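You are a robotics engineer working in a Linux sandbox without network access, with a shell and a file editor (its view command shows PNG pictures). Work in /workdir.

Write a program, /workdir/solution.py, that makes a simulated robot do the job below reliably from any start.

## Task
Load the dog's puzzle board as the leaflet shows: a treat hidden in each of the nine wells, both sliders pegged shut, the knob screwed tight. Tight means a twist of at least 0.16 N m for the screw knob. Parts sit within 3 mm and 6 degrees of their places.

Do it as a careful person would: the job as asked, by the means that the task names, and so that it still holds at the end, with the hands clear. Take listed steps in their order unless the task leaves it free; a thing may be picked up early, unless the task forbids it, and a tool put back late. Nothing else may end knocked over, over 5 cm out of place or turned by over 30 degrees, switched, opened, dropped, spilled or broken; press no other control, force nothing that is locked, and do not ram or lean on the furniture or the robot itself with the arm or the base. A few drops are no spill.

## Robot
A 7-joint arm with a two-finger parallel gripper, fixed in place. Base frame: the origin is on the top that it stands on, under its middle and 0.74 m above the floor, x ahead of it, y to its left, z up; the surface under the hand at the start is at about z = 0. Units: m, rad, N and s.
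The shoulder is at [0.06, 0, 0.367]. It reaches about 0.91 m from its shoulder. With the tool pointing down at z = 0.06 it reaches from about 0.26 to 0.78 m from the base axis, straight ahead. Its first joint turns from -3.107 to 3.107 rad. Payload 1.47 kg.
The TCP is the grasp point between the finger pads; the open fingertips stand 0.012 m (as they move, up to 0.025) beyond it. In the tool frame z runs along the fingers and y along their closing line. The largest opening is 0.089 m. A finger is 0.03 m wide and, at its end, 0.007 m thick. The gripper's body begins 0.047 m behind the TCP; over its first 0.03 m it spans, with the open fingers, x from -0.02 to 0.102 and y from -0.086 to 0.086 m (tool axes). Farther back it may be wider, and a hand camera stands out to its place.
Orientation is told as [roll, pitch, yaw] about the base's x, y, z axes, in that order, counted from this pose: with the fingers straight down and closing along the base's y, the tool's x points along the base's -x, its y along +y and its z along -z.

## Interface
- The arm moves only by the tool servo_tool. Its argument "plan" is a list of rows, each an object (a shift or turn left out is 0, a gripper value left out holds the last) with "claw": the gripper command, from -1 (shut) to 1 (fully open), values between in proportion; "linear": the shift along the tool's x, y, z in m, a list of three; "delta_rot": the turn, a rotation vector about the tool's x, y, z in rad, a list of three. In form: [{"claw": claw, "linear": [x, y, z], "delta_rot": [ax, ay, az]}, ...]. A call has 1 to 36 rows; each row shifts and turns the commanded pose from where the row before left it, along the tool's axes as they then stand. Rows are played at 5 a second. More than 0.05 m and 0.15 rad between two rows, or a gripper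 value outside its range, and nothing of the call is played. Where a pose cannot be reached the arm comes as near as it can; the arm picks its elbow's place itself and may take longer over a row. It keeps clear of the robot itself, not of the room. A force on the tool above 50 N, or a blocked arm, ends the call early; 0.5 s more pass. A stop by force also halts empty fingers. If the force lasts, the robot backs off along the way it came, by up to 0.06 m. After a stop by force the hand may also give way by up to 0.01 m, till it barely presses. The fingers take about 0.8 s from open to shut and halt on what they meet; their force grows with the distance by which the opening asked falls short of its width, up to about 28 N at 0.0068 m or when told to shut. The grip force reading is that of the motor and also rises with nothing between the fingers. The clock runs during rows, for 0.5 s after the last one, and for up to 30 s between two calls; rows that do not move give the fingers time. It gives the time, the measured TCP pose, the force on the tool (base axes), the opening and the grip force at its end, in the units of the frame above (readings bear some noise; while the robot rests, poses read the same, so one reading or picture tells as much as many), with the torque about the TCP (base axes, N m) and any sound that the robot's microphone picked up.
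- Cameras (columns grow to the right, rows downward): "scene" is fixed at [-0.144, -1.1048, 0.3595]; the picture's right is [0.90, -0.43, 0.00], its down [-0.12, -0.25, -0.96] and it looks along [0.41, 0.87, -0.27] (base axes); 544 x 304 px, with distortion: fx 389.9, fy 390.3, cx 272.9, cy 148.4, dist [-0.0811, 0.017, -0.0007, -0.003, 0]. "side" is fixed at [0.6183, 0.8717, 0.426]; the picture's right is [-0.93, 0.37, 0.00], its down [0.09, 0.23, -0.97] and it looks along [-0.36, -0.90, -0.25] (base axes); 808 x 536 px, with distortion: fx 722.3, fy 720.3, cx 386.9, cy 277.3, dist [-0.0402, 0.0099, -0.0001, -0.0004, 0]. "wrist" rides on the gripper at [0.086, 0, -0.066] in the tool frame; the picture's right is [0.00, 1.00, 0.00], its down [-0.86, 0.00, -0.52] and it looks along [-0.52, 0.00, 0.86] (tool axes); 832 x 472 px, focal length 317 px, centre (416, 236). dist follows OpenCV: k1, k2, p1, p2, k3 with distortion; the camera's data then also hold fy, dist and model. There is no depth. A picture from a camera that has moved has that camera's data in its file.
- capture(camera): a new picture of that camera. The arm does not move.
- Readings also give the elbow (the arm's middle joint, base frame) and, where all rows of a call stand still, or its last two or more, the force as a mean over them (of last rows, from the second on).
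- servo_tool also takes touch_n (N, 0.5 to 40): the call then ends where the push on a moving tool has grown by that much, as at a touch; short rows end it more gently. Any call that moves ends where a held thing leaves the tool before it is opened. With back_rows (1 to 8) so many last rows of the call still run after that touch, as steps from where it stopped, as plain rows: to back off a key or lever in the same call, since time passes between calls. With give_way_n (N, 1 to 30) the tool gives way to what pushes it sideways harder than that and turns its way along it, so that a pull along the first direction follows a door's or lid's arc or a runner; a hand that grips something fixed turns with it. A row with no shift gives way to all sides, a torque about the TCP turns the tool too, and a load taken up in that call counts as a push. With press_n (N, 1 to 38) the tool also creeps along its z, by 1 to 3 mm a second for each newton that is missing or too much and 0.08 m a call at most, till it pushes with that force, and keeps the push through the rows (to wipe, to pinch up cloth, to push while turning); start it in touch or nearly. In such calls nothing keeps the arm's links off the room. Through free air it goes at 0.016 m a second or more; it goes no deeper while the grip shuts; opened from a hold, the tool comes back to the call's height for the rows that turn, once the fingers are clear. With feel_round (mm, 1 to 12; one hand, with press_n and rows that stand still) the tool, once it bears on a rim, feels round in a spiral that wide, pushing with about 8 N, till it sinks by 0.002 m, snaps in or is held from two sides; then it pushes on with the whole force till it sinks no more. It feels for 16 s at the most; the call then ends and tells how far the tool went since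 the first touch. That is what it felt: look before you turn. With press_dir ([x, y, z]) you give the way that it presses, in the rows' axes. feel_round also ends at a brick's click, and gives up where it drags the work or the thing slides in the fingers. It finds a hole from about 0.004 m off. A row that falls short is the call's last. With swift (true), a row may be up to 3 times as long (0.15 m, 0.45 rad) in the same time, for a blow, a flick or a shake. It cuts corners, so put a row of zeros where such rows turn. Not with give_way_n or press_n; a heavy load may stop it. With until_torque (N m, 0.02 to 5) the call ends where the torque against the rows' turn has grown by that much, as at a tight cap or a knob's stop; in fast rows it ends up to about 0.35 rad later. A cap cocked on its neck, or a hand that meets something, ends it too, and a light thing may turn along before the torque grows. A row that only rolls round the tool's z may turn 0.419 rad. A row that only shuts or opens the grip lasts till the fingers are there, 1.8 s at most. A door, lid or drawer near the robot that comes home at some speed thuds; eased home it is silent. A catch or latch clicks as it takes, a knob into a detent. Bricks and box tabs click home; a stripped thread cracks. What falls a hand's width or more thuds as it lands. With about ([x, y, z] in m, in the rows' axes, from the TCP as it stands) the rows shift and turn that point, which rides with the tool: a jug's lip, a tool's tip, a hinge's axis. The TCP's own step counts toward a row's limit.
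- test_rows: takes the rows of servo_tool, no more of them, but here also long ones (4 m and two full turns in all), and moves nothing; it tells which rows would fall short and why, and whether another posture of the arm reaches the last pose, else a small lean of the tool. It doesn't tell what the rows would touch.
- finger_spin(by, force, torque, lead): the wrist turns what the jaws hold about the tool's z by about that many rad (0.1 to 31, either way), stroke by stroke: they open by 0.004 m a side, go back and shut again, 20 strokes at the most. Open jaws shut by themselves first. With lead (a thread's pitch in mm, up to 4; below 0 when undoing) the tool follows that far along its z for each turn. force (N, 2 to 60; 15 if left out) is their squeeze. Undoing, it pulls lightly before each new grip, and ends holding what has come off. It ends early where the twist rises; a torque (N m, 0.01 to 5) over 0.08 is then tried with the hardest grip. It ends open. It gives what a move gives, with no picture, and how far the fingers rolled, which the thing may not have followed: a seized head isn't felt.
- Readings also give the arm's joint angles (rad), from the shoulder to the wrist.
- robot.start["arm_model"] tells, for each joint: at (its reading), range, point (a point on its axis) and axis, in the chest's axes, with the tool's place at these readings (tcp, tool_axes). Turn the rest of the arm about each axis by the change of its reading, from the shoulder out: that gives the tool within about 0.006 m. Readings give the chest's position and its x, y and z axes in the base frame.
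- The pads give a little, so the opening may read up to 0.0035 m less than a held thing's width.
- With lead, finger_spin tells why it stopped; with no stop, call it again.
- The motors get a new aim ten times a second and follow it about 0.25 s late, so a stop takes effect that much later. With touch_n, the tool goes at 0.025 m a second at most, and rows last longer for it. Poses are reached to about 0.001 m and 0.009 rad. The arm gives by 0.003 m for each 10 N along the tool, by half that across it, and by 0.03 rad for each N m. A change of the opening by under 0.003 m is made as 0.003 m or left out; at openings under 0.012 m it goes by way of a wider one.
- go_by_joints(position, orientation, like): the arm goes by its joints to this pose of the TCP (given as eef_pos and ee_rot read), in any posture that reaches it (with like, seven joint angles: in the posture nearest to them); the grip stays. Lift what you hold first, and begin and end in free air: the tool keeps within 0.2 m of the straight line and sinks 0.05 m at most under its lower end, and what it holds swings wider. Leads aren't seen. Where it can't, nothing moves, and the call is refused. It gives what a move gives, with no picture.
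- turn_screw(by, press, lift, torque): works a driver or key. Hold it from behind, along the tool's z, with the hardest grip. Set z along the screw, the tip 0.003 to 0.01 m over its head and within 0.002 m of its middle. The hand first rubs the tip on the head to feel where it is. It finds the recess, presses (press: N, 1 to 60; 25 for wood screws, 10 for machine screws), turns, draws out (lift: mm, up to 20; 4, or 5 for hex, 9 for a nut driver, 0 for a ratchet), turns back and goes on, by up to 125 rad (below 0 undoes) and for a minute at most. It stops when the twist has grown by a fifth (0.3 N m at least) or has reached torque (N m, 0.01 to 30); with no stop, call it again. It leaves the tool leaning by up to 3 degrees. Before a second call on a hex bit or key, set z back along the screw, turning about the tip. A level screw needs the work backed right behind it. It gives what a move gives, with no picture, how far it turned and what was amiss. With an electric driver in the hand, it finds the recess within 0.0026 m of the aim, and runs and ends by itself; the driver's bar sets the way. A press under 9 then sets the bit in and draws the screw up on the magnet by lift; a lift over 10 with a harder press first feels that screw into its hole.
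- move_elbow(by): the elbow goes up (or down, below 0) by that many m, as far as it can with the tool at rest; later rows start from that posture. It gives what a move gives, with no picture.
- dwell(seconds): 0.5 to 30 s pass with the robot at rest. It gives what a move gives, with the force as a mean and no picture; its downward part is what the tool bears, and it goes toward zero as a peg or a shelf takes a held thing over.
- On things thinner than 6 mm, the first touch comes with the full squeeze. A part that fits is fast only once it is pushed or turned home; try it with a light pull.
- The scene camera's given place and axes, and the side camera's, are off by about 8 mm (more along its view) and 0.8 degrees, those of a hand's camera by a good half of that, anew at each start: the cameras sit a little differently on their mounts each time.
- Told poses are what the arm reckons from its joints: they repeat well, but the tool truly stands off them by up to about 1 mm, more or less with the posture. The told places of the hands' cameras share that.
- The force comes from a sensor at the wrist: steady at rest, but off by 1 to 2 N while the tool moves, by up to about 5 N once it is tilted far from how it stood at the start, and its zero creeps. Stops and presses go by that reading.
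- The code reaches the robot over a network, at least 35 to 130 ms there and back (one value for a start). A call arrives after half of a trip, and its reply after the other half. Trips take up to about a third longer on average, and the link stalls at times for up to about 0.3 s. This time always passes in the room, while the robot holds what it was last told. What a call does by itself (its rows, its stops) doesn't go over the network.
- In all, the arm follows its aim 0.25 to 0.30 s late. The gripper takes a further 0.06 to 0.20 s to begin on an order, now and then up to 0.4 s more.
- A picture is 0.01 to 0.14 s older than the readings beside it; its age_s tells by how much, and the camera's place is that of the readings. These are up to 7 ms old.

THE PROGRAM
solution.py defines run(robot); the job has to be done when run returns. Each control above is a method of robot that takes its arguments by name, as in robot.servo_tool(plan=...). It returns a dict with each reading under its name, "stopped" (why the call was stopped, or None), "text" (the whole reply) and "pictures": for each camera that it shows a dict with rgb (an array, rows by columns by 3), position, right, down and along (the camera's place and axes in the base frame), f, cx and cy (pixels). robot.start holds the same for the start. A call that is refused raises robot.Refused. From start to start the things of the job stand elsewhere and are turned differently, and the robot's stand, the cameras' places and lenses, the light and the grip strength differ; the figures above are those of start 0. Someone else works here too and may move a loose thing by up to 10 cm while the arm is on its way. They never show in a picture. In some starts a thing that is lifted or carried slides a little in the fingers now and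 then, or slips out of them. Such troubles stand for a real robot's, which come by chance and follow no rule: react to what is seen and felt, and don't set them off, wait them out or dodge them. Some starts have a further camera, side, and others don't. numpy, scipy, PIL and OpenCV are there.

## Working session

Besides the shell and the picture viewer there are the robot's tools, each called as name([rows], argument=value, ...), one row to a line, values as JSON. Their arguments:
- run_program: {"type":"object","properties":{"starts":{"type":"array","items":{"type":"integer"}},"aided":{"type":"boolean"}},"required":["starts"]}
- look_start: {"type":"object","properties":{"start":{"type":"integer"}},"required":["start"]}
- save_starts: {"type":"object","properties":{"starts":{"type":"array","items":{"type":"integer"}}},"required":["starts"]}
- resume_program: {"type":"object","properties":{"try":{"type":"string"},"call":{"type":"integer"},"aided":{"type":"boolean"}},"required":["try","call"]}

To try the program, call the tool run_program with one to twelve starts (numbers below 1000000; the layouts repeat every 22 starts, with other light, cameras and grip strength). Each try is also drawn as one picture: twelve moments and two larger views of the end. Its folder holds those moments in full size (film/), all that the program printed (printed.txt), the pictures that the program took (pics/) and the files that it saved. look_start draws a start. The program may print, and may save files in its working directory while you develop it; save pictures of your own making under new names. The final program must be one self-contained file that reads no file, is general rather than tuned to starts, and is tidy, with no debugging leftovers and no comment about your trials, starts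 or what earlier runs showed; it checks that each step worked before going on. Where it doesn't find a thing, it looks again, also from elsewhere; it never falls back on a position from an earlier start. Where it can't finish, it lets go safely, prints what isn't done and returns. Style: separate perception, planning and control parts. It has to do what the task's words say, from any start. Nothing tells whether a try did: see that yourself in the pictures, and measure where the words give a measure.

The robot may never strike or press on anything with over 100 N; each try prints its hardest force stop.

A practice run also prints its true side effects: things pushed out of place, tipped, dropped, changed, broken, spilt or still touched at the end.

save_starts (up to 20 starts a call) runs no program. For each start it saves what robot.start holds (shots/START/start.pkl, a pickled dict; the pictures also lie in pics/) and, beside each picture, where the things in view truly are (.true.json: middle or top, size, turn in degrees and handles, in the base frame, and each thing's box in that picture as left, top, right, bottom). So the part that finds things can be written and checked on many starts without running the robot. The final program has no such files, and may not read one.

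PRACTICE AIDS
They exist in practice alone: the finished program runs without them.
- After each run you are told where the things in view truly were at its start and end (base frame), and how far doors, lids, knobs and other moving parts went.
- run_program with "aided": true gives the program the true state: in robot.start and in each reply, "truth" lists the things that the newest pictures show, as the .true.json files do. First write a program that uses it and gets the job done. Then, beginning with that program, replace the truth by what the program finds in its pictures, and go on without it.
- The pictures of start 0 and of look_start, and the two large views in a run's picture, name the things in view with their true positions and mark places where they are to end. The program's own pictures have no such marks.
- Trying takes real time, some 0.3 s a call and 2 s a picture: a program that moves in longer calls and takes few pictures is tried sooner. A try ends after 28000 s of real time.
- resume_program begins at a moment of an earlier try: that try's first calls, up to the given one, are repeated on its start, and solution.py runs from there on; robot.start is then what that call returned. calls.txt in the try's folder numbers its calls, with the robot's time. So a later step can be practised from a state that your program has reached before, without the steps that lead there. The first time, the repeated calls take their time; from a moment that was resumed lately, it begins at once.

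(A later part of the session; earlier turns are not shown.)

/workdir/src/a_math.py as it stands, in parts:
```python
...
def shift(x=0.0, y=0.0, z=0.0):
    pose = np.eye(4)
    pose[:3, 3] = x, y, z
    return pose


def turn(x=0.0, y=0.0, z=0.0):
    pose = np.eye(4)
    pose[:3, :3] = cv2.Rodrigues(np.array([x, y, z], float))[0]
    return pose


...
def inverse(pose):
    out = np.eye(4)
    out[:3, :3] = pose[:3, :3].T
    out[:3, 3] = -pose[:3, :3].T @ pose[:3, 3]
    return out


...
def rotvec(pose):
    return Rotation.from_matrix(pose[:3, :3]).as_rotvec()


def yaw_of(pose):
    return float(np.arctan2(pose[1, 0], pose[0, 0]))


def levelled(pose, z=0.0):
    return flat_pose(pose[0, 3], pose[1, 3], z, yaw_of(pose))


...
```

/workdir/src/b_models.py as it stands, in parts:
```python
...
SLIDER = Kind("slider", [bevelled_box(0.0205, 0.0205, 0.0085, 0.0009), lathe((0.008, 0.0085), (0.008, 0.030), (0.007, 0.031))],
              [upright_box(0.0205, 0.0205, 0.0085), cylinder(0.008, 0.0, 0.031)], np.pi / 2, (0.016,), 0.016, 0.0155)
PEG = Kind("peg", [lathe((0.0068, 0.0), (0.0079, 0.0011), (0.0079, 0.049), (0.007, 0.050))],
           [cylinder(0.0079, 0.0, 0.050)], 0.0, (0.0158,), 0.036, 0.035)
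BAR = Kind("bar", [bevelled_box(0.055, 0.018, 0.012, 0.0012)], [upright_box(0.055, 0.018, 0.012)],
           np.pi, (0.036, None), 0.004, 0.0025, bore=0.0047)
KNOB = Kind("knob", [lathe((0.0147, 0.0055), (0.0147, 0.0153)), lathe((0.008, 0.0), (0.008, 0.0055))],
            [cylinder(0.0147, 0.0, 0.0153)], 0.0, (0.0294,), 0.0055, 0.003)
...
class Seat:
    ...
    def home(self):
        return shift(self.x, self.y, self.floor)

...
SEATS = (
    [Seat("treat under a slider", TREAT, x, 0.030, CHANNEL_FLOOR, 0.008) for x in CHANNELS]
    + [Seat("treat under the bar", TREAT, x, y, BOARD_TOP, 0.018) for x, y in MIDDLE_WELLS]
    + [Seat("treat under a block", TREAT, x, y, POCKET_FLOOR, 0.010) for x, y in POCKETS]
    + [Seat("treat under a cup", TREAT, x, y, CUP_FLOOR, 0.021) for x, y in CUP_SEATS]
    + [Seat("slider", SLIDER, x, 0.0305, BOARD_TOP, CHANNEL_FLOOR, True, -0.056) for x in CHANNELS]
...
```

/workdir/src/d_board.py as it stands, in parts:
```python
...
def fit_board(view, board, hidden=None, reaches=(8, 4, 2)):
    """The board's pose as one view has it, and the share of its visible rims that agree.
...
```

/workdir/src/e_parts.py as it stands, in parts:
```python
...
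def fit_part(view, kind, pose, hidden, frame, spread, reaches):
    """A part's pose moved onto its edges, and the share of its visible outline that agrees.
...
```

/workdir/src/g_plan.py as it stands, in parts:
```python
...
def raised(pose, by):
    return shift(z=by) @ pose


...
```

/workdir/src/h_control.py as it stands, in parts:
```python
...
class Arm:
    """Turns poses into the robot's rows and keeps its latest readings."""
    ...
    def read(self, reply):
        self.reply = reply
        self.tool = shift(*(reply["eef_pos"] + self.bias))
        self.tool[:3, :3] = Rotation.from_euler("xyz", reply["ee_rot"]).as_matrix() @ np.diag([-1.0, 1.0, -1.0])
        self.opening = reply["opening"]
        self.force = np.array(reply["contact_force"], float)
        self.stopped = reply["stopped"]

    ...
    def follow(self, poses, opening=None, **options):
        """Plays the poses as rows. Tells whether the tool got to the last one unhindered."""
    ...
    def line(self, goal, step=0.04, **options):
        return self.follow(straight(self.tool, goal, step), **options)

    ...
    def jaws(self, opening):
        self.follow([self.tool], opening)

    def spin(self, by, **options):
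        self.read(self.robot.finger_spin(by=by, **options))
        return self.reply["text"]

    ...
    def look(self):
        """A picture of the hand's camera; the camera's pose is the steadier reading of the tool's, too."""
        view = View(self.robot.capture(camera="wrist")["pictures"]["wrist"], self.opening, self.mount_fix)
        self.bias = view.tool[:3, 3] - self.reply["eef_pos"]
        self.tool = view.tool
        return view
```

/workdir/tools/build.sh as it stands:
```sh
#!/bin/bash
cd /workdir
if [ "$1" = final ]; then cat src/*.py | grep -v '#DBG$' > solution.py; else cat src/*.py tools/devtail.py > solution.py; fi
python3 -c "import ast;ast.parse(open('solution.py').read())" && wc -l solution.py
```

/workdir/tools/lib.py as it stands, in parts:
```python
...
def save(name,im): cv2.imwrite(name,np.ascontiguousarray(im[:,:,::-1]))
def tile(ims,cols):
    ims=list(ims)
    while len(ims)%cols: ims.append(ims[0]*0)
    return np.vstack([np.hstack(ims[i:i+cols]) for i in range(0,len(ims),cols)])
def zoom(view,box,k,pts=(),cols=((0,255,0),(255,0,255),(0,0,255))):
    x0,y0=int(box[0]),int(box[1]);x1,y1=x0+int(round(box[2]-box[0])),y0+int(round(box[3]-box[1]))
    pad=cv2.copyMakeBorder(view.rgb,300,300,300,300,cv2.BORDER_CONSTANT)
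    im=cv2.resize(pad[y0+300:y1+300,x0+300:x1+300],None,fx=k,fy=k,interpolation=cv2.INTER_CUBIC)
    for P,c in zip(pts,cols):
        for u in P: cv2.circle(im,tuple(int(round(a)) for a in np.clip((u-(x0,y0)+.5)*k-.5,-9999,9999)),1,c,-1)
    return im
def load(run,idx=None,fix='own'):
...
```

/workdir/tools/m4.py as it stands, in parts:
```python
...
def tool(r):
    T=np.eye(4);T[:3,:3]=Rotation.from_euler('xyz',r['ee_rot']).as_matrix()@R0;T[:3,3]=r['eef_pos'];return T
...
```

View /tmp/b.png

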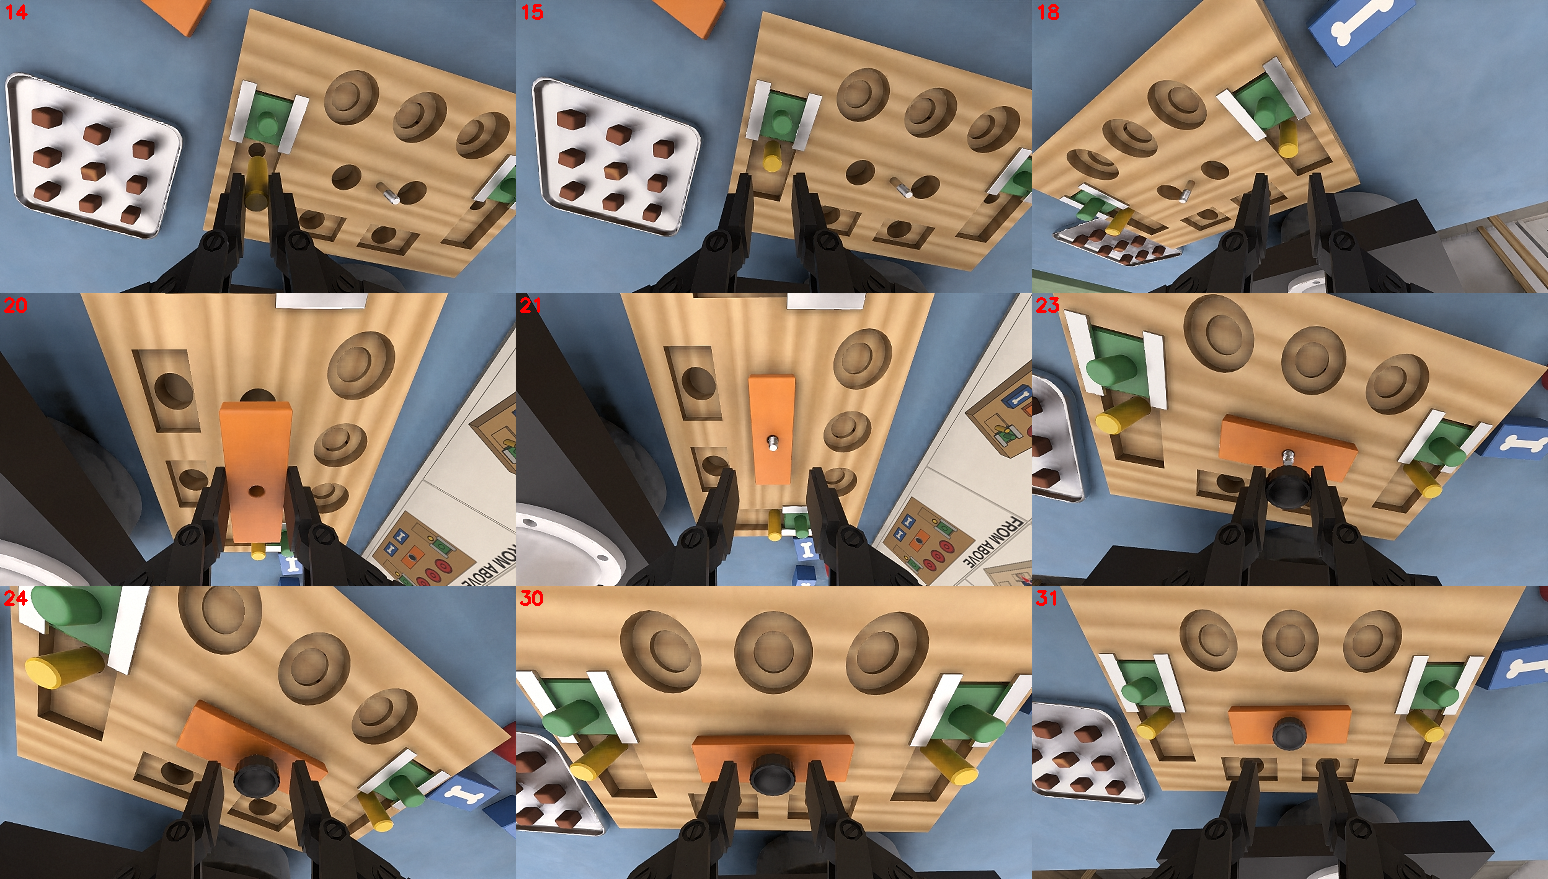

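View /tmp/a.png

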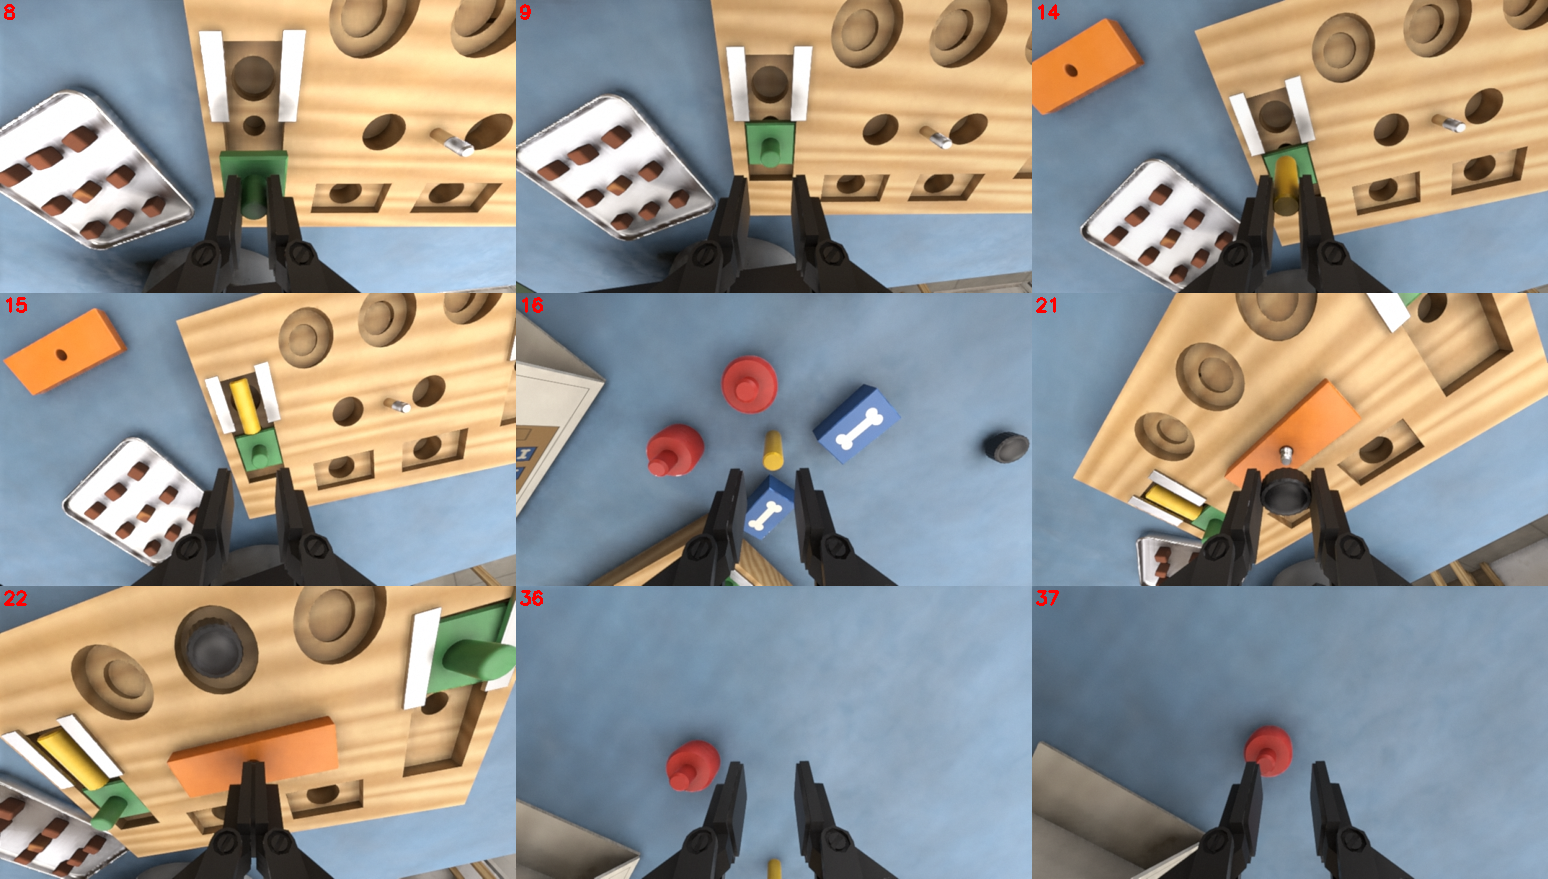

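```bash
cd /workdir; cat > /tmp/t.py <<'E'
import pickle,sys
L=pickle.load(open(sys.argv[1]+'/views.pkl','rb'))
print(L[14]['truth'][0] if L[14]['truth'] else None)
for i in map(int,sys.argv[3:]):
    t=L[i]['truth']
    print(i,[(x['name'],x.get('middle') or x.get('top'),x.get('turn')) for x in t if any(k in x['name'] for k in sys.argv[2].split(','))])
E
python3 /tmp/t.py runs/010_start5 peg,knob,bar 14 15 18 21 23 24 25 26 27 28 29 30 31 | cut -c1-420;  python3 /tmp/t.py runs/010_start12 knob,board 20 21 22 23 | cut -c1-420; sed -n '/^103 /,/^107 /p' runs/010_start12/trace.txt | cut -c1-500; sed -n '/^33 /,/^36 /p' runs/010_start12/trace.txt | cut -c1-400; sed -n 30,37p runs/010_start12/calls.txt | cut -c1-200
```

```text
{'name': 'puzzle board', 'centre': [0.266, 0.065, 0.031], 'size': [0.32, 0.21, 0.062], 'yaw': -94.0, 'tilt': 0, 'foot_top_z': [0.0, 0.062]}
14 []
15 []
18 []
21 []
23 []
24 []
25 []
26 []
27 []
28 []
29 []
30 []
31 []
{'name': 'puzzle board', 'centre': [0.252, -0.25, 0.031], 'size': [0.32, 0.21, 0.062], 'yaw': -103.0, 'tilt': 0, 'foot_top_z': [0.0, 0.062]}
20 [('puzzle board', None, None)]
21 [('puzzle board', None, None)]
22 [('puzzle board', None, None)]
23 [('puzzle board', None, None)]
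103 servo_tool {'plan': 1} -> clock: 138.4 | eef_pos: [0.2488, -0.2492, 0.0949] | ee_rot: [-0.005, -0.004, 2.129] | contact_force: [0.4, 0.0, -0.3] | wrist_torque: [0.0, 0.04, -0.02] | opening: 0.0297 | grip_force: 23.3 | joint angles: [-1.454, 0.099, 0.487, 2.803, -0.164, 0.258, 0.202]
### [103 p21]   above [-0.002  0.181 16.138]
104 servo_tool {'plan': 10, 'touch_n': 8} -> clock: 140.2 | eef_pos: [0.2493, -0.2495, 0.0895] | ee_rot: [-0.005, -0.004, 2.129] | contact_force: [0.3, -0.1, -0.5] | wrist_torque: [0.02, 0.04, 0.0] | opening: 0.0297 | grip_force: 23.9 | joint angles: [-1.51, 0.133, 0.522, 2.796, -0.257, 0.241, 0.271] | stopped in row 6: the force on the tool changed by as much as was asked; the commanded pose now lies on the row's line, as far along as the tool got
### [104 p21]   down [ 0.183  0.734 10.738] stopped in row 6: the force on the tool changed by as much as was asked; the commanded pose now lies on the row's line, as far along as the tool got [ 0.3 -0.1 -0.5]
105 finger_spin {'by': 6.0, 'force': 20, 'torque': 0.2, 'lead': 1.25} -> clock: 160.9 | eef_pos: [0.2488, -0.2501, 0.0861] | ee_rot: [-0.004, -0.005, 2.648] | contact_force: [0.1, 0.1, -0.2] | mean force: [0.05, -0.01, -0.1] | wrist_torque: [-0.01, 0.0, 0.0] | opening: 0.0 | grip_force: 19.8 | joint angles: [-1.34, 0.138, 0.363, 2.793, -0.209, 0.23, -0.283] | fingers rolled: 2.618 | strokes: 2 | stopped: the grip shut on nothing
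### [105 p21]   spun [1.352 0.226 7.34 ] {'stopped': 'the grip shut on nothing', 'contact_force': [0.1, 0.1, -0.2], 'wrist_torque': [-0.01, 0.0, 0.0], 'joint angles': [-1.34, 0.138, 0.363, 2.793, -0.209, 0.23, -0.283], 'fingers rolled': 2.618, 'strokes': 2} : 2
stopped: the grip shut on nothing
106 capture {'camera': 'wrist'} -> pic 22
107 servo_tool {'plan': 1, 'claw': -0.11} -> clock: 162.4 | eef_pos: [0.2488, -0.25, 0.086] | ee_rot: [-0.004, -0.005, 2.648] | contact_force: [0.3, -0.2, -0.2] | mean force: [0.13, -0.06, -0.1] | wrist_torque: [0.03, 0.03, 0.0] | opening: 0.04 | grip_force: 0.0 | joint angles: [-1.339, 0.138, 0.361, 2.793, -0.209, 0.23, -0.283]
33 servo_tool {'plan': 1} -> clock: 44.0 | eef_pos: [0.2557, -0.1218, 0.0814] | ee_rot: [0.0, -0.002, 2.914] | contact_force: [0.4, 0.3, 0.3] | wrist_torque: [-0.05, 0.06, -0.01] | opening: 0.0161 | grip_force: 23.5 | joint angles: [-0.922, -0.031, 0.407, 3.072, 0.12, 0.101, -0.408]
### [33 p8]   above [  0.351 -56.488  13.063]
34 servo_tool {'plan': 9, 'touch_n': 8} -> clock: 46.7 | eef_pos: [0.2561, -0.1216, 0.0681] | ee_rot: [0.002, 0.007, 2.916] | contact_force: [-1.3, 1.0, 5.8] | wrist_torque: [-0.03, 0.09, -0.05] | opening: 0.0161 | grip_force: 24.1 | joint angles: [-0.784, 0.073, 0.091, 3.051, -0.417, 0.01, -0.051] | stopped in row 9: the force on the tool changed by as much as was asked; the commanded pose now li
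### [34 p8]   down [  0.172 -55.773  -0.243] stopped in row 9: the force on the tool changed by as much as was asked; the commanded pose now lies on the row's line, as far along as the tool got [-1.3  1.   5.8]
35 servo_tool {'plan': 16, 'touch_n': 8} -> clock: 48.1 | eef_pos: [0.2628, -0.1227, 0.0678] | ee_rot: [0.0, 0.007, 2.916] | contact_force: [0.5, 0.3, 0.3] | wrist_torque: [-0.06, 0.07, 0.0] | opening: 0.0161 | grip_force: 23.8 | joint angles: [-0.798, 0.084, 0.126, 3.032, -0.391, 0.021, -0.056] | stopped in row 4: the force on the tool changed by as much as was asked; the commanded pose now lies 
### [35 p8]   slid [ -0.355 -48.999  -0.548] stopped in row 4: the force on the tool changed by as much as was asked; the commanded pose now lies on the row's line, as far along as the tool got [0.5 0.3 0.3]
36 servo_tool {'plan': 1, 'claw': -0.41} -> clock: 49.3 | eef_pos: [0.2628, -0.1227, 0.0677] | ee_rot: [0.0, 0.007, 2.916] | contact_force: [0.5, 0.2, 0.4] | mean force: [0.38, 0.26, 0.65] | wrist_torque: [-0.03, 0.07, 0.0] | opening: 0.0255 | grip_force: 0.1 | joint angles: [-0.799, 0.086, 0.126, 3.032, -0.391, 0.021, -0.058]
30 41.9 s servo_tool
31 42.0 s capture
32 43.2 s servo_tool
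33 44.0 s servo_tool
34 46.7 s servo_tool
35 48.1 s servo_tool
36 49.3 s servo_tool
37 50.8 s servo_tool
```

```bash
cd /workdir; cat > tools/truth.py <<'E'
import pickle,sys
L=pickle.load(open(sys.argv[1]+'/views.pkl','rb'))
for i in map(int,sys.argv[3:]):
    t=L[i]['truth'] or []
    print(i,'; '.join(f"{x['name']} {x.get('centre')} y{x.get('yaw')} t{x.get('tilt')} z{x.get('foot_top_z')}" for x in t if any(k in x['name'] for k in sys.argv[2].split(','))))
E
python3 -c "
import pickle
L=pickle.load(open('runs/010_start5/views.pkl','rb'));print([x['name'] for x in L[3]['truth']]); print(L[3]['truth'][-1]); print([len(l['truth'] or []) for l in L])"; python3 tools/truth.py runs/010_start5 yellow,knob,orange 14 15 18 21 23 24 25 26 27 28 29 30 31 | cut -c1-420
```

```text
['puzzle board', 'liver treat', 'liver treat', 'liver treat', 'liver treat', 'liver treat', 'liver treat', 'liver treat', 'liver treat', 'liver treat', 'cover cup', 'cover cup', 'cover cup', 'bone block', 'bone block', 'slider lid']
{'name': 'slider lid', 'centre': [0.13, -0.204, 0.016], 'size': [0.041, 0.041, 0.031], 'yaw': -119.0, 'tilt': 0, 'foot_top_z': [0.0, 0.031]}
[16, 16, 16, 16, 16, 16, 16, 16, 16, 16, 16, 16, 16, 16, 16, 16, 16, 16, 16, 16, 16, 16, 16, 16, 16, 16, 16, 16, 16, 16, 16, 16, 16, 16, 16, 16, 16, 16, 16, 16, 16, 16, 16, 16, 16, 16, 16]
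14 
15 
18 
21 
23 
24 
25 
26 
27 
28 
29 
30 
31 
```

```bash
cd /workdir; cat > /tmp/t.py <<'E'
exec(open('/workdir/tools/lib.py').read())
idx=[15,18,21,23,24,25,26,27,28,29,30,31,34,37,43]
V=load('runs/010_start5',idx)
for i in idx:
    v=V[i]; b,a=fit_board(v,v.info['board'])
    out=[]
    for s in SEATS:
        if s.kind in(PEG,KNOB,BAR,SLIDER):
            pose=b@s.home()
            p,ag=fit_part(v,s.kind,pose,v.fingers,pose,(3e-4,3e-4,0.01,1e-6,1e-6,0.1) if s.kind in (PEG,KNOB) else (0.003,0.003,1e-6,1e-6,1e-6,0.1),(10,6,3,2))
            if ag>.6: out.append(f"{s.kind.name}{np.sign(s.x):+.0f} {ag:.2f} {np.round((inverse(pose)@p)[:3,3]*1e3,1)} {np.degrees(yaw_of(inverse(pose)@p)):.1f}")
    print(i,round(a,2),' | '.join(out))
E
python3 /tmp/t.py
```

```text
15 0.98 
18 0.95 peg-1 0.61 [ 0.1 -0.2  4. ] -0.5
21 0.78 slider+1 0.60 [ 1.4 -0.4 -0. ] 5.1 | bar+0 0.85 [-0.  -0.7 -0. ] -0.1
23 0.8 peg-1 0.66 [ 0.  -0.   4.1] -0.1 | peg+1 0.76 [-0.1 -0.2  4.1] -0.3 | bar+0 0.81 [-0.1 -0.4 -0. ] -0.1
24 0.8 peg-1 0.65 [-0.  -0.   4.2] 0.7 | bar+0 0.61 [-0.1 -0.4  0. ] -0.2 | knob+0 0.85 [ 0.  -0.1  7. ] -0.4
25 0.84 peg-1 0.64 [-0.  -0.   4.3] -0.7 | knob+0 0.91 [ 0.  -0.   5.9] -2.5
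26 0.83 bar+0 0.72 [-0.1 -0.7  0. ] -0.1 | knob+0 0.97 [ 0.1 -0.1  4.6] 1.0
27 0.8 peg+1 0.71 [-0.  -0.3  3.9] 0.5 | bar+0 0.74 [-0.1 -0.9 -0. ] -0.1 | knob+0 0.87 [ 0.1 -0.   3.4] -1.7
28 0.78 bar+0 0.82 [-0.1 -0.6 -0. ] 0.1 | knob+0 0.80 [0.1 0.  2.2] 0.4
29 0.81 bar+0 0.76 [-0. -1.  0.] 1.3 | knob+0 0.84 [-0.1 -0.1  1.1] 1.6
30 0.78 peg-1 0.73 [ 0.  -0.1  4.1] -0.4 | peg+1 0.69 [-0.1 -0.2  4. ] 0.4 | bar+0 0.62 [-0.  -0.3 -0. ] 1.2 | knob+0 0.66 [0.  0.  0.5] -0.2
31 0.82 slider-1 0.82 [ 0.1  0.  -0. ] 0.2 | slider+1 0.63 [-0.4 -0.9 -0. ] -1.4 | peg-1 0.68 [ 0.  -0.1  4.2] -0.1 | peg+1 0.62 [-0.1 -0.1  4.1] 0.9 | bar+0 0.78 [ 0.  -0.6  0. ] 1.2 | knob+0 1.00 [ 0.  -0.   0.5] -0.5
34 0.69 slider-1 0.61 [ 0.3 -0.1 -0. ] 0.3 | peg-1 0.64 [ 0.  -0.2  4.4] 0.4 | bar+0 0.83 [ 0.1 -0.8 -0. ] 1.2 | knob+0 0.88 [-0.  -0.1  0.4] -0.2
37 0.59 slider+1 0.63 [-0.2 -1.1  0. ] -0.0 | peg+1 0.61 [-0.1 -0.2  4.2] -1.3 | bar+0 0.81 [-0.2 -0.8  0. ] 1.2 | knob+0 0.77 [0.  0.  0.6] -1.6
43 0.73 slider+1 0.71 [ 0.  -1.2 -0. ] -3.6 | peg-1 0.63 [-0.   0.   4.1] -0.4 | peg+1 0.63 [-0.1 -0.1  4.2] 0.8 | bar+0 0.64 [ 0.3 -0.3  0. ] 1.0 | knob+0 0.85 [-0.  -0.   0.6] 0.9
```

```bash
cd /workdir; cat > dev.py <<'E'
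import builtins
def _run(robot):
    L=_pickle.load(open('/workdir/runs/010_start12/views.pkl','rb'))
    arm=Arm(robot); arm.mount_fix=L[-1]['fix']; v=arm.look()
    z0=arm.tool[2,3]-0.016138; p0=arm.tool[:2,3].copy()
    def say(n):
        r=arm.reply
        builtins.print(n,round(r['clock'],1),np.round((arm.tool[:2,3]-p0)*1e3,1),round((arm.tool[2,3]-z0)*1e3,2),r['contact_force'],r['wrist_torque'],r['opening'],round(r['joint angles'][6],2),'|',r['text'].split(']')[-1].replace('\n',' ')[-330:])
    arm.line(raised(arm.tool,-0.010),0.002,touch_n=3); say('touch')
    arm.follow([arm.tool]*3,press_n=6,feel_round=3); say('feel')
    arm.look()
    arm.follow([arm.tool]*6,press_n=6); say('press')
    for k in range(2):
        t=arm.tool; arm.follow([t@turn(z=0.15*(i+1)) for i in range(7)],press_n=4); say('turn')
        arm.look()
    arm.line(raised(arm.tool,0.004),0.001,touch_n=3); say('pull')
    arm.look()
E
tools/build.sh
```

```text
1503 solution.py
```

resume_program(try="010_start12", call=103, aided=true)

```text
start 12: the program ran to its end; ended at 154 s after 11 calls; force stops 0; side effects: dp knob is still touched; picture: runs/011_start12/film.png
truly, at the start (base frame, m): puzzle board middle [0.252, -0.25, 0.031], turned -103.0 degrees; liver treat middle [0.183, 0.093, 0.012], turned -89.0 degrees; liver treat middle [0.193, 0.048, 0.012], turned -72.0 degrees; liver treat middle [0.203, 0.003, 0.012], turned -78.0 degrees; liver treat middle [0.228, 0.103, 0.012], turned -84.0 degrees; liver treat middle [0.238, 0.058, 0.012], turned -67.0 degrees; liver treat middle [0.248, 0.013, 0.012], turned -73.0 degrees; liver treat middle [0.273, 0.113, 0.012], turned -79.0 degrees; liver treat middle [0.283, 0.068, 0.012], turned -85.0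 degrees; liver treat middle [0.293, 0.023, 0.012], turned -68.0 degrees; cover cup middle [0.39, -0.476, 0.024], turned 3.0 degrees; cover cup middle [0.376, -0.568, 0.024], turned 1.0 degrees; cover cup middle [0.402, -0.673, 0.024], turned -7.0 degrees; bone block middle [0.282, -0.48, 0.013], turned -86.0 degrees; bone block middle [0.286, -0.603, 0.013], turned -92.0 degrees; slider lid middle [0.193, -0.498, 0.016], turned -81.0 degrees
truly, at the end (base frame, m): puzzle board middle [0.252, -0.25, 0.031], turned -103.0 degrees; liver treat middle [0.183, 0.093, 0.012], turned -89.0 degrees; liver treat middle [0.193, 0.048, 0.012], turned -72.0 degrees; liver treat middle [0.203, 0.003, 0.012], turned -78.0 degrees; liver treat middle [0.228, 0.103, 0.012], turned -84.0 degrees; liver treat middle [0.238, 0.058, 0.012], turned -67.0 degrees; liver treat middle [0.248, 0.013, 0.012], turned -73.0 degrees; liver treat middle [0.273, 0.113, 0.012], turned -79.0 degrees; liver treat middle [0.283, 0.068, 0.012], turned -85.0 degrees; liver treat middle [0.293, 0.023, 0.012], turned -68.0 degrees; cover cup middle [0.39, -0.476, 0.024], turned 3.0 degrees; cover cup middle [0.376, -0.568, 0.024], turned 1.0 degrees; cover cup middle [0.402, -0.673, 0.024], turned -7.0 degrees; bone block middle [0.282, -0.48, 0.013], turned -86.0 degrees; bone block middle [0.286, -0.603, 0.013], turned -92.0 degrees; slider lid middle [0.254, -0.379, 0.043], turned -14.0 degrees
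touch 140.2 [ 0.1 -0.1] 10.74 [0.3, 0.3, 0.3] [0.02, 0.04, -0.01] 0.0297 0.27 |  stopped in row 5: the force on the tool changed by as much as was asked; the commanded pose now lies on the row's line, as far along as the tool got
feel 146.6 [-0.4  0.9] 7.64 [0.7, -0.3, 0.8] [0.04, 0.03, 0.0] 0.0297 0.29 |  stopped in row 3: it sank and bears again, or is held from two sides; the commanded pose is now the measured one
press 148.5 [-0.5  1.2] 7.54 [-1.1, 2.1, 9.1] [0.1, 0.08, -0.01] 0.0297 0.29 | 
turn 150.5 [0.4 1.4] 7.14 [2.0, 0.9, 3.2] [0.04, -0.13, 0.01] 0.0297 1.23 | 
turn 152.6 [0.4 0.3] 7.14 [2.4, 0.6, 2.8] [0.05, -0.04, 0.02] 0.0297 2.2 | 
pull 153.7 [0.4 0.4] 7.15 [3.6, -0.6, 0.0] [0.11, 0.0, -0.04] 0.0297 2.2 |  stopped in row 2: the force on the tool changed by as much as was asked; the commanded pose now lies on the row's line, as far along as the tool got
real 35 cpu 0
```

```bash
cd /workdir; tail -3 runs/011_start12/calls.txt; cat > dev.py <<'E'
import builtins
def _run(robot):
    L=_pickle.load(open('/workdir/runs/010_start12/views.pkl','rb'))
    arm=Arm(robot); arm.mount_fix=L[-1]['fix']; v=arm.look()
    z0=arm.tool[2,3]-0.00715; p0=arm.tool[:2,3].copy(); t0=arm.tool
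    def say(n):
        r=arm.reply
        builtins.print(n,round(r['clock'],1),np.round((arm.tool[:2,3]-p0)*1e3,1),round((arm.tool[2,3]-z0)*1e3,2),round(rotvec(inverse(t0)@arm.tool)[2],2),r['contact_force'],r['wrist_torque'],r['opening'],round(r['joint angles'][6],2),'|',r['text'].split(']')[-1].replace('\n',' ')[-130:])
    for k in range(3):
        arm.spin(25.0,force=20,torque=0.2,lead=1.25); say('spin'); arm.look()
        if arm.stopped: break
    arm.jaws(0.0); say('grip')
    t=arm.tool
    for k in range(3):
        t=arm.tool
        arm.follow([t@turn(z=0.015*(i+1)) for i in range(20)],until_torque=0.2); say('twist')
        if arm.stopped: break
    arm.follow([arm.tool]*2); say('rest')
    arm.jaws(0.04); say('open'); arm.look()
E
tools/build.sh
```

```text
112 152.6 s capture
113 153.7 s servo_tool
114 153.8 s capture
1503 solution.py
```

resume_program(try="011_start12", call=113, aided=true)

```text
start 12: the program ran to its end; ended at 304 s after 12 calls; force stops 0; side effects: none; picture: runs/012_start12/film.png
truly, at the start (base frame, m): puzzle board middle [0.252, -0.25, 0.031], turned -103.0 degrees; liver treat middle [0.183, 0.093, 0.012], turned -89.0 degrees; liver treat middle [0.193, 0.048, 0.012], turned -72.0 degrees; liver treat middle [0.203, 0.003, 0.012], turned -78.0 degrees; liver treat middle [0.228, 0.103, 0.012], turned -84.0 degrees; liver treat middle [0.238, 0.058, 0.012], turned -67.0 degrees; liver treat middle [0.248, 0.013, 0.012], turned -73.0 degrees; liver treat middle [0.273, 0.113, 0.012], turned -79.0 degrees; liver treat middle [0.283, 0.068, 0.012], turned -85.0 degrees; liver treat middle [0.293, 0.023, 0.012], turned -68.0 degrees; cover cup middle [0.39, -0.476, 0.024], turned 3.0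 degrees; cover cup middle [0.376, -0.568, 0.024], turned 1.0 degrees; cover cup middle [0.402, -0.673, 0.024], turned -7.0 degrees; bone block middle [0.282, -0.48, 0.013], turned -86.0 degrees; bone block middle [0.286, -0.603, 0.013], turned -92.0 degrees; slider lid middle [0.193, -0.498, 0.016], turned -81.0 degrees
truly, at the end (base frame, m): puzzle board middle [0.252, -0.249, 0.031], turned -103.0 degrees; liver treat middle [0.183, 0.093, 0.012], turned -89.0 degrees; liver treat middle [0.193, 0.048, 0.012], turned -72.0 degrees; liver treat middle [0.203, 0.003, 0.012], turned -78.0 degrees; liver treat middle [0.228, 0.103, 0.012], turned -84.0 degrees; liver treat middle [0.238, 0.058, 0.012], turned -67.0 degrees; liver treat middle [0.248, 0.013, 0.012], turned -73.0 degrees; liver treat middle [0.273, 0.113, 0.012], turned -79.0 degrees; liver treat middle [0.283, 0.068, 0.012], turned -85.0 degrees; liver treat middle [0.293, 0.023, 0.012], turned -68.0 degrees; cover cup middle [0.39, -0.476, 0.024], turned 3.0 degrees; cover cup middle [0.376, -0.568, 0.024], turned 1.0 degrees; cover cup middle [0.402, -0.673, 0.024], turned -7.0 degrees; bone block middle [0.282, -0.48, 0.013], turned -86.0 degrees; bone block middle [0.286, -0.603, 0.013], turned -92.0 degrees; slider lid middle [0.253, -0.378, 0.043], turned -14.0 degrees
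spin 214.6 [-1.5  0.9] 3.15 1.41 [0.1, -0.5, -0.3] [0.07, 0.01, 0.0] 0.0444 2.92 |  fingers rolled: 17.104 strokes: 6
spin 275.6 [-2. -0.] 0.77 1.41 [0.0, -0.2, 0.1] [0.03, 0.0, 0.0] 0.0444 2.87 |  fingers rolled: 15.708 strokes: 6
spin 299.6 [-1.9  0.9] 0.59 0.06 [-0.1, -0.3, -0.2] [0.04, -0.02, 0.0] 0.0444 1.68 |  fingers rolled: 2.321 strokes: 3 stopped: the twist at the wrist rose to the torque asked for
grip 301.0 [-2.1  0.6] 0.38 0.06 [0.0, -0.2, 0.0] [0.04, -0.01, -0.01] 0.0293 1.68 | 
twist 302.1 [-2.   0.6] 0.38 0.07 [0.4, 0.1, 0.0] [0.03, 0.01, -0.15] 0.0293 1.68 |  stopped in row 3: the torque grew by the amount asked; the commanded pose is now the measured one
rest 303.1 [-2.   0.6] 0.38 0.07 [0.4, 0.0, 0.2] [0.02, 0.01, -0.16] 0.0293 1.69 | 
open 304.2 [-2.   0.6] 0.28 0.06 [0.1, -0.1, -0.2] [0.0, 0.01, -0.01] 0.0405 1.68 | 
real 230 cpu 0
```

```bash
cd /workdir; cat > dev.py <<'E'
import builtins
def _run(robot):
    slider=robot.start['clock']<60
    L=_pickle.load(open('/workdir/runs/010_start%d/views.pkl'%(12 if slider else 5),'rb'))
    arm=Arm(robot); arm.mount_fix=L[-1]['fix']; v=arm.look()
    b=levelled(L[9 if slider else 15]['board']); t0=arm.tool
    def say(n):
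        r=arm.reply
        builtins.print(n,round(r['clock'],1),np.round(b[:3,:3].T@(arm.tool-t0)[:3,3]*1e3,1),np.round(np.degrees(rotvec(inverse(t0)@arm.tool)),1),np.round(b[:3,:3].T@arm.force,1),r['wrist_torque'],r['opening'],'|',r['text'].split(']')[-1].replace('\n',' ')[-130:])
    say('start')
    if slider:
        arm.line(shift(*(b[:3,1]*0.057))@t0,0.003,give_way_n=2,touch_n=8); say('slide')
        arm.look()
    else:
        arm.follow([arm.tool]*6,press_n=8); say('press8')
        arm.follow([arm.tool]*8,press_n=20); say('press20')
        arm.follow([arm.tool]*8,press_n=30); say('press30')
        arm.look()
E
tools/build.sh
```

```text
1503 solution.py
```

resume_program(try="010_start12", call=34)

```text
start 12: the program ran to its end; ended at 48 s after 3 calls; force stops 0; side effects: dp slider1 is still touched; picture: runs/013_start12/film.png
truly, at the start (base frame, m): puzzle board middle [0.252, -0.25, 0.031], turned -103.0 degrees; liver treat middle [0.183, 0.093, 0.012], turned -89.0 degrees; liver treat middle [0.193, 0.048, 0.012], turned -72.0 degrees; liver treat middle [0.203, 0.003, 0.012], turned -78.0 degrees; liver treat middle [0.228, 0.103, 0.012], turned -84.0 degrees; liver treat middle [0.238, 0.058, 0.012], turned -67.0 degrees; liver treat middle [0.248, 0.013, 0.012], turned -73.0 degrees; liver treat middle [0.273, 0.113, 0.012], turned -79.0 degrees; liver treat middle [0.283, 0.068, 0.012], turned -85.0 degrees; liver treat middle [0.293, 0.023, 0.012], turned -68.0 degrees; cover cup middle [0.39, -0.476, 0.024], turned 3.0 degrees; cover cup middle [0.376, -0.568, 0.024], turned 1.0 degrees; cover cup middle [0.402, -0.673, 0.024], turned -7.0 degrees; bone block middle [0.282, -0.48, 0.013], turned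 -86.0 degrees; bone block middle [0.286, -0.603, 0.013], turned -92.0 degrees; slider lid middle [0.193, -0.498, 0.016], turned -81.0 degrees
truly, at the end (base frame, m): puzzle board middle [0.252, -0.25, 0.031], turned -103.0 degrees; liver treat middle [0.183, 0.093, 0.012], turned -89.0 degrees; liver treat middle [0.193, 0.048, 0.012], turned -72.0 degrees; liver treat middle [0.203, 0.003, 0.012], turned -78.0 degrees; liver treat middle [0.228, 0.103, 0.012], turned -84.0 degrees; liver treat middle [0.238, 0.058, 0.012], turned -67.0 degrees; liver treat middle [0.248, 0.013, 0.012], turned -73.0 degrees; liver treat middle [0.273, 0.113, 0.012], turned -79.0 degrees; liver treat middle [0.283, 0.068, 0.012], turned -85.0 degrees; liver treat middle [0.293, 0.023, 0.012], turned -68.0 degrees; cover cup middle [0.39, -0.476, 0.024], turned 3.0 degrees; cover cup middle [0.376, -0.568, 0.024], turned 1.0 degrees; cover cup middle [0.402, -0.673, 0.024], turned -7.0 degrees; bone block middle [0.282, -0.48, 0.013], turned -86.0 degrees; bone block middle [0.286, -0.603, 0.013], turned -92.0 degrees; slider lid middle [0.193, -0.498, 0.016], turned -81.0 degrees
start 46.7 [0. 0. 0.] [0. 0. 0.] [-0.7 -1.5  5.8] [-0.03, 0.09, -0.05] 0.0161 | the force on the tool changed by as much as was asked; the commanded pose now lies on the row's line, as far along as the tool got
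slide 48.0 [ 0.   2.5 -0.1] [ 0.1 -0.1  0. ] [-0.3  0.4  0. ] [-0.03, 0.07, -0.01] 0.0161 | the force on the tool changed by as much as was asked; the commanded pose now lies on the row's line, as far along as the tool got
real 3 cpu 0
```

resume_program(try="010_start5", call=68)

```text
start 5: the program ran to its end; ended at 108 s after 5 calls; force stops 0; side effects: dp board is still touched; dp peg0 is still touched; picture: runs/014_start5/film.png
truly, at the start (base frame, m): puzzle board middle [0.266, 0.065, 0.031], turned -94.0 degrees; liver treat middle [0.172, 0.413, 0.012], turned -112.0 degrees; liver treat middle [0.164, 0.368, 0.012], turned -95.0 degrees; liver treat middle [0.155, 0.322, 0.012], turned -101.0 degrees; liver treat middle [0.217, 0.404, 0.012], turned -107.0 degrees; liver treat middle [0.209, 0.359, 0.012], turned -90.0 degrees; liver treat middle [0.2, 0.314, 0.012], turned -96.0 degrees; liver treat middle [0.263, 0.395, 0.012], turned -102.0 degrees; liver treat middle [0.254, 0.35, 0.012], turned -108.0 degrees; liver treat middle [0.245, 0.305, 0.012], turned -91.0 degrees; cover cup middle [0.364, -0.167, 0.024], turned 6.0 degrees; cover cup middle [0.354, -0.235, 0.024], turned 6.0 degrees; cover cup middle [0.378, -0.311, 0.024], turned 32.0 degrees; bone block middle [0.297, -0.151, 0.013], turned -84.0 degrees; bone block middle [0.292, -0.278, 0.013], turned -100.0 degrees; slider lid middle [0.13, -0.204, 0.016], turned -119.0 degrees
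truly, at the end (base frame, m): puzzle board middle [0.266, 0.065, 0.031], turned -94.0 degrees; liver treat middle [0.172, 0.413, 0.012], turned -112.0 degrees; liver treat middle [0.164, 0.368, 0.012], turned -95.0 degrees; liver treat middle [0.155, 0.322, 0.012], turned -101.0 degrees; liver treat middle [0.217, 0.404, 0.012], turned -107.0 degrees; liver treat middle [0.209, 0.359, 0.012], turned -90.0 degrees; liver treat middle [0.2, 0.314, 0.012], turned -96.0 degrees; liver treat middle [0.263, 0.395, 0.012], turned -102.0 degrees; liver treat middle [0.254, 0.35, 0.012], turned -108.0 degrees; liver treat middle [0.245, 0.305, 0.012], turned -91.0 degrees; cover cup middle [0.364, -0.167, 0.024], turned 6.0 degrees; cover cup middle [0.354, -0.235, 0.024], turned 6.0 degrees; cover cup middle [0.378, -0.311, 0.024], turned 32.0 degrees; bone block middle [0.297, -0.151, 0.013], turned -84.0 degrees; bone block middle [0.292, -0.278, 0.013], turned -100.0 degrees; slider lid middle [0.286, -0.063, 0.043], turned -94.0 degrees
start 101.1 [0. 0. 0.] [0. 0. 0.] [-0.2 -0.   0. ] [-0.03, 0.0, 0.0] 0.016 | the force on the tool changed by as much as was asked; the commanded pose now lies on the row's line, as far along as the tool got
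press8 103.2 [-0.2  0.2 -0.3] [-0.   0.2 -0. ] [ 1.1 -1.3  9.2] [-0.04, 0.0, 0.01] 0.016 | 
press20 105.4 [-0.4  0.2 -4.6] [-0.   0.3 -0.1] [ 2.5 -1.8 16.9] [-0.08, -0.01, 0.02] 0.016 | 
press30 107.7 [-0.4  1.  -9.6] [ 0.1  0.6 -0.3] [ 5.8 -5.1 28.1] [-0.03, -0.11, 0.12] 0.016 | 
real 11 cpu 0
```

```bash
cd /workdir; cat > /tmp/t.py <<'E'
exec(open('/workdir/tools/lib.py').read())
V=load('runs/014_start5')
b0=load('runs/010_start5',[15])[15].info['board']
for v in V:
    b,a=fit_board(v,b0); s=[s for s in SEATS if s.kind is PEG][0]; pose=b@s.home()
    p,ag=fit_part(v,s.kind,pose,v.fingers,pose,(3e-4,3e-4,0.01,1e-6,1e-6,0.1),(14,10,6,3,2)); print(a,ag,(inverse(pose)@p)[:3,3]*1e3)
W=load('runs/013_start12')
save('/tmp/a.png',tile([zoom(v,(290,170,550,440),1.5) for v in V+W],4))
E
python3 /tmp/t.py
cat > dev.py <<'E'
import builtins
def _run(robot):
    L=_pickle.load(open('/workdir/runs/010_start12/views.pkl','rb'))
    arm=Arm(robot); arm.mount_fix=L[-1]['fix']; v=arm.look()
    b=levelled(L[9]['board']); t0=arm.tool
    def say(n):
        r=arm.reply
        builtins.print(n,round(r['clock'],1),np.round(b[:3,:3].T@(arm.tool-t0)[:3,3]*1e3,1),np.round(np.degrees(rotvec(inverse(t0)@arm.tool)),1),np.round(b[:3,:3].T@arm.force,1),r['wrist_torque'],r['joint angles'][4:6],'|',bool(arm.stopped))
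    say('start')
    for k in range(1,8):
        arm.follow([shift(*(b[:3,1]*0.002*k))@t0]); say('step')
    arm.look()
E
tools/build.sh
```

```text
0.9672727272727273 0.0 [0. 0. 0.]
0.9819819819819819 0.0 [0. 0. 0.]
1503 solution.py
```

View /tmp/a.png

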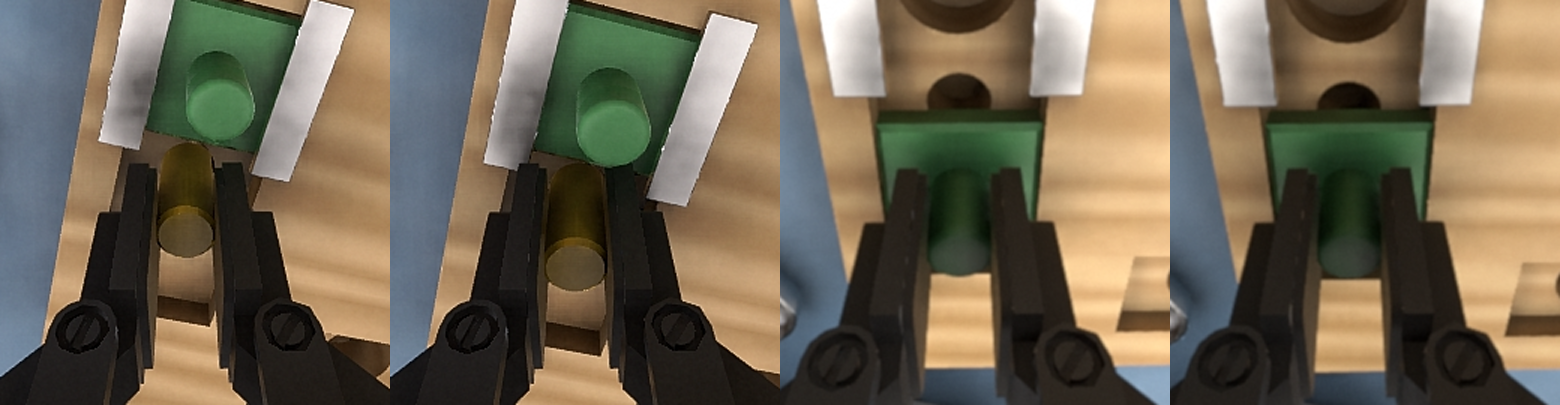

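resume_program(try="010_start12", call=34)

```text
start 12: the program ran to its end; ended at 52 s after 9 calls; force stops 0; side effects: dp slider1 is still touched; picture: runs/015_start12/film.png
truly, at the start (base frame, m): puzzle board middle [0.252, -0.25, 0.031], turned -103.0 degrees; liver treat middle [0.183, 0.093, 0.012], turned -89.0 degrees; liver treat middle [0.193, 0.048, 0.012], turned -72.0 degrees; liver treat middle [0.203, 0.003, 0.012], turned -78.0 degrees; liver treat middle [0.228, 0.103, 0.012], turned -84.0 degrees; liver treat middle [0.238, 0.058, 0.012], turned -67.0 degrees; liver treat middle [0.248, 0.013, 0.012], turned -73.0 degrees; liver treat middle [0.273, 0.113, 0.012], turned -79.0 degrees; liver treat middle [0.283, 0.068, 0.012], turned -85.0 degrees; liver treat middle [0.293, 0.023, 0.012], turned -68.0 degrees; cover cup middle [0.39, -0.476, 0.024], turned 3.0 degrees; cover cup middle [0.376, -0.568, 0.024], turned 1.0 degrees; cover cup middle [0.402, -0.673, 0.024], turned -7.0 degrees; bone block middle [0.282, -0.48, 0.013], turned -86.0 degrees; bone block middle [0.286, -0.603, 0.013], turned -92.0 degrees; slider lid middle [0.193, -0.498, 0.016], turned -81.0 degrees
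truly, at the end (base frame, m): puzzle board middle [0.252, -0.25, 0.031], turned -103.0 degrees; liver treat middle [0.183, 0.093, 0.012], turned -89.0 degrees; liver treat middle [0.193, 0.048, 0.012], turned -72.0 degrees; liver treat middle [0.203, 0.003, 0.012], turned -78.0 degrees; liver treat middle [0.228, 0.103, 0.012], turned -84.0 degrees; liver treat middle [0.238, 0.058, 0.012], turned -67.0 degrees; liver treat middle [0.248, 0.013, 0.012], turned -73.0 degrees; liver treat middle [0.273, 0.113, 0.012], turned -79.0 degrees; liver treat middle [0.283, 0.068, 0.012], turned -85.0 degrees; liver treat middle [0.293, 0.023, 0.012], turned -68.0 degrees; cover cup middle [0.39, -0.476, 0.024], turned 3.0 degrees; cover cup middle [0.376, -0.568, 0.024], turned 1.0 degrees; cover cup middle [0.402, -0.673, 0.024], turned -7.0 degrees; bone block middle [0.282, -0.48, 0.013], turned -86.0 degrees; bone block middle [0.286, -0.603, 0.013], turned -92.0 degrees; slider lid middle [0.193, -0.498, 0.016], turned -81.0 degrees
start 46.7 [0. 0. 0.] [0. 0. 0.] [-0.7 -1.5  5.8] [-0.03, 0.09, -0.05] [-0.417, 0.01] | True
step 47.6 [-0.1  2.2 -0.1] [ 0.1 -0.1  0. ] [-0.5  0.2  0.5] [-0.06, 0.05, -0.01] [-0.405, 0.014] | False
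step 48.4 [-0.1  4.2 -0.2] [ 0.1 -0.1 -0. ] [-0.4  0.3  0.5] [-0.04, 0.06, -0.01] [-0.4, 0.017] | False
step 49.2 [-0.2  5.5 -0.1] [ 0.1 -0.1 -0. ] [-0.3  0.2  0.4] [-0.04, 0.05, 0.0] [-0.398, 0.017] | False
step 50.0 [0.4 8.5 0.8] [ 0.1 -0.1 -0. ] [-0.2  0.1  0.2] [-0.02, 0.03, -0.01] [-0.37, 0.028] | False
step 50.8 [ 0.2  9.5 -0.1] [-0.4 -0.1  0. ] [-0.8 -1.9  7.2] [0.07, 0.1, -0.02] [-0.438, 0.023] | False
step 51.6 [-0.6 12.6  0.1] [0.1 0.5 0. ] [0.4 0.7 0.5] [-0.02, 0.07, -0.01] [-0.394, 0.016] | False
step 52.4 [ 0.3 13.8 -0.1] [ 0.1 -0.1  0.1] [-0.5  0.4  0.2] [-0.07, 0.07, 0.0] [-0.38, 0.031] | False
real 7 cpu 0
```

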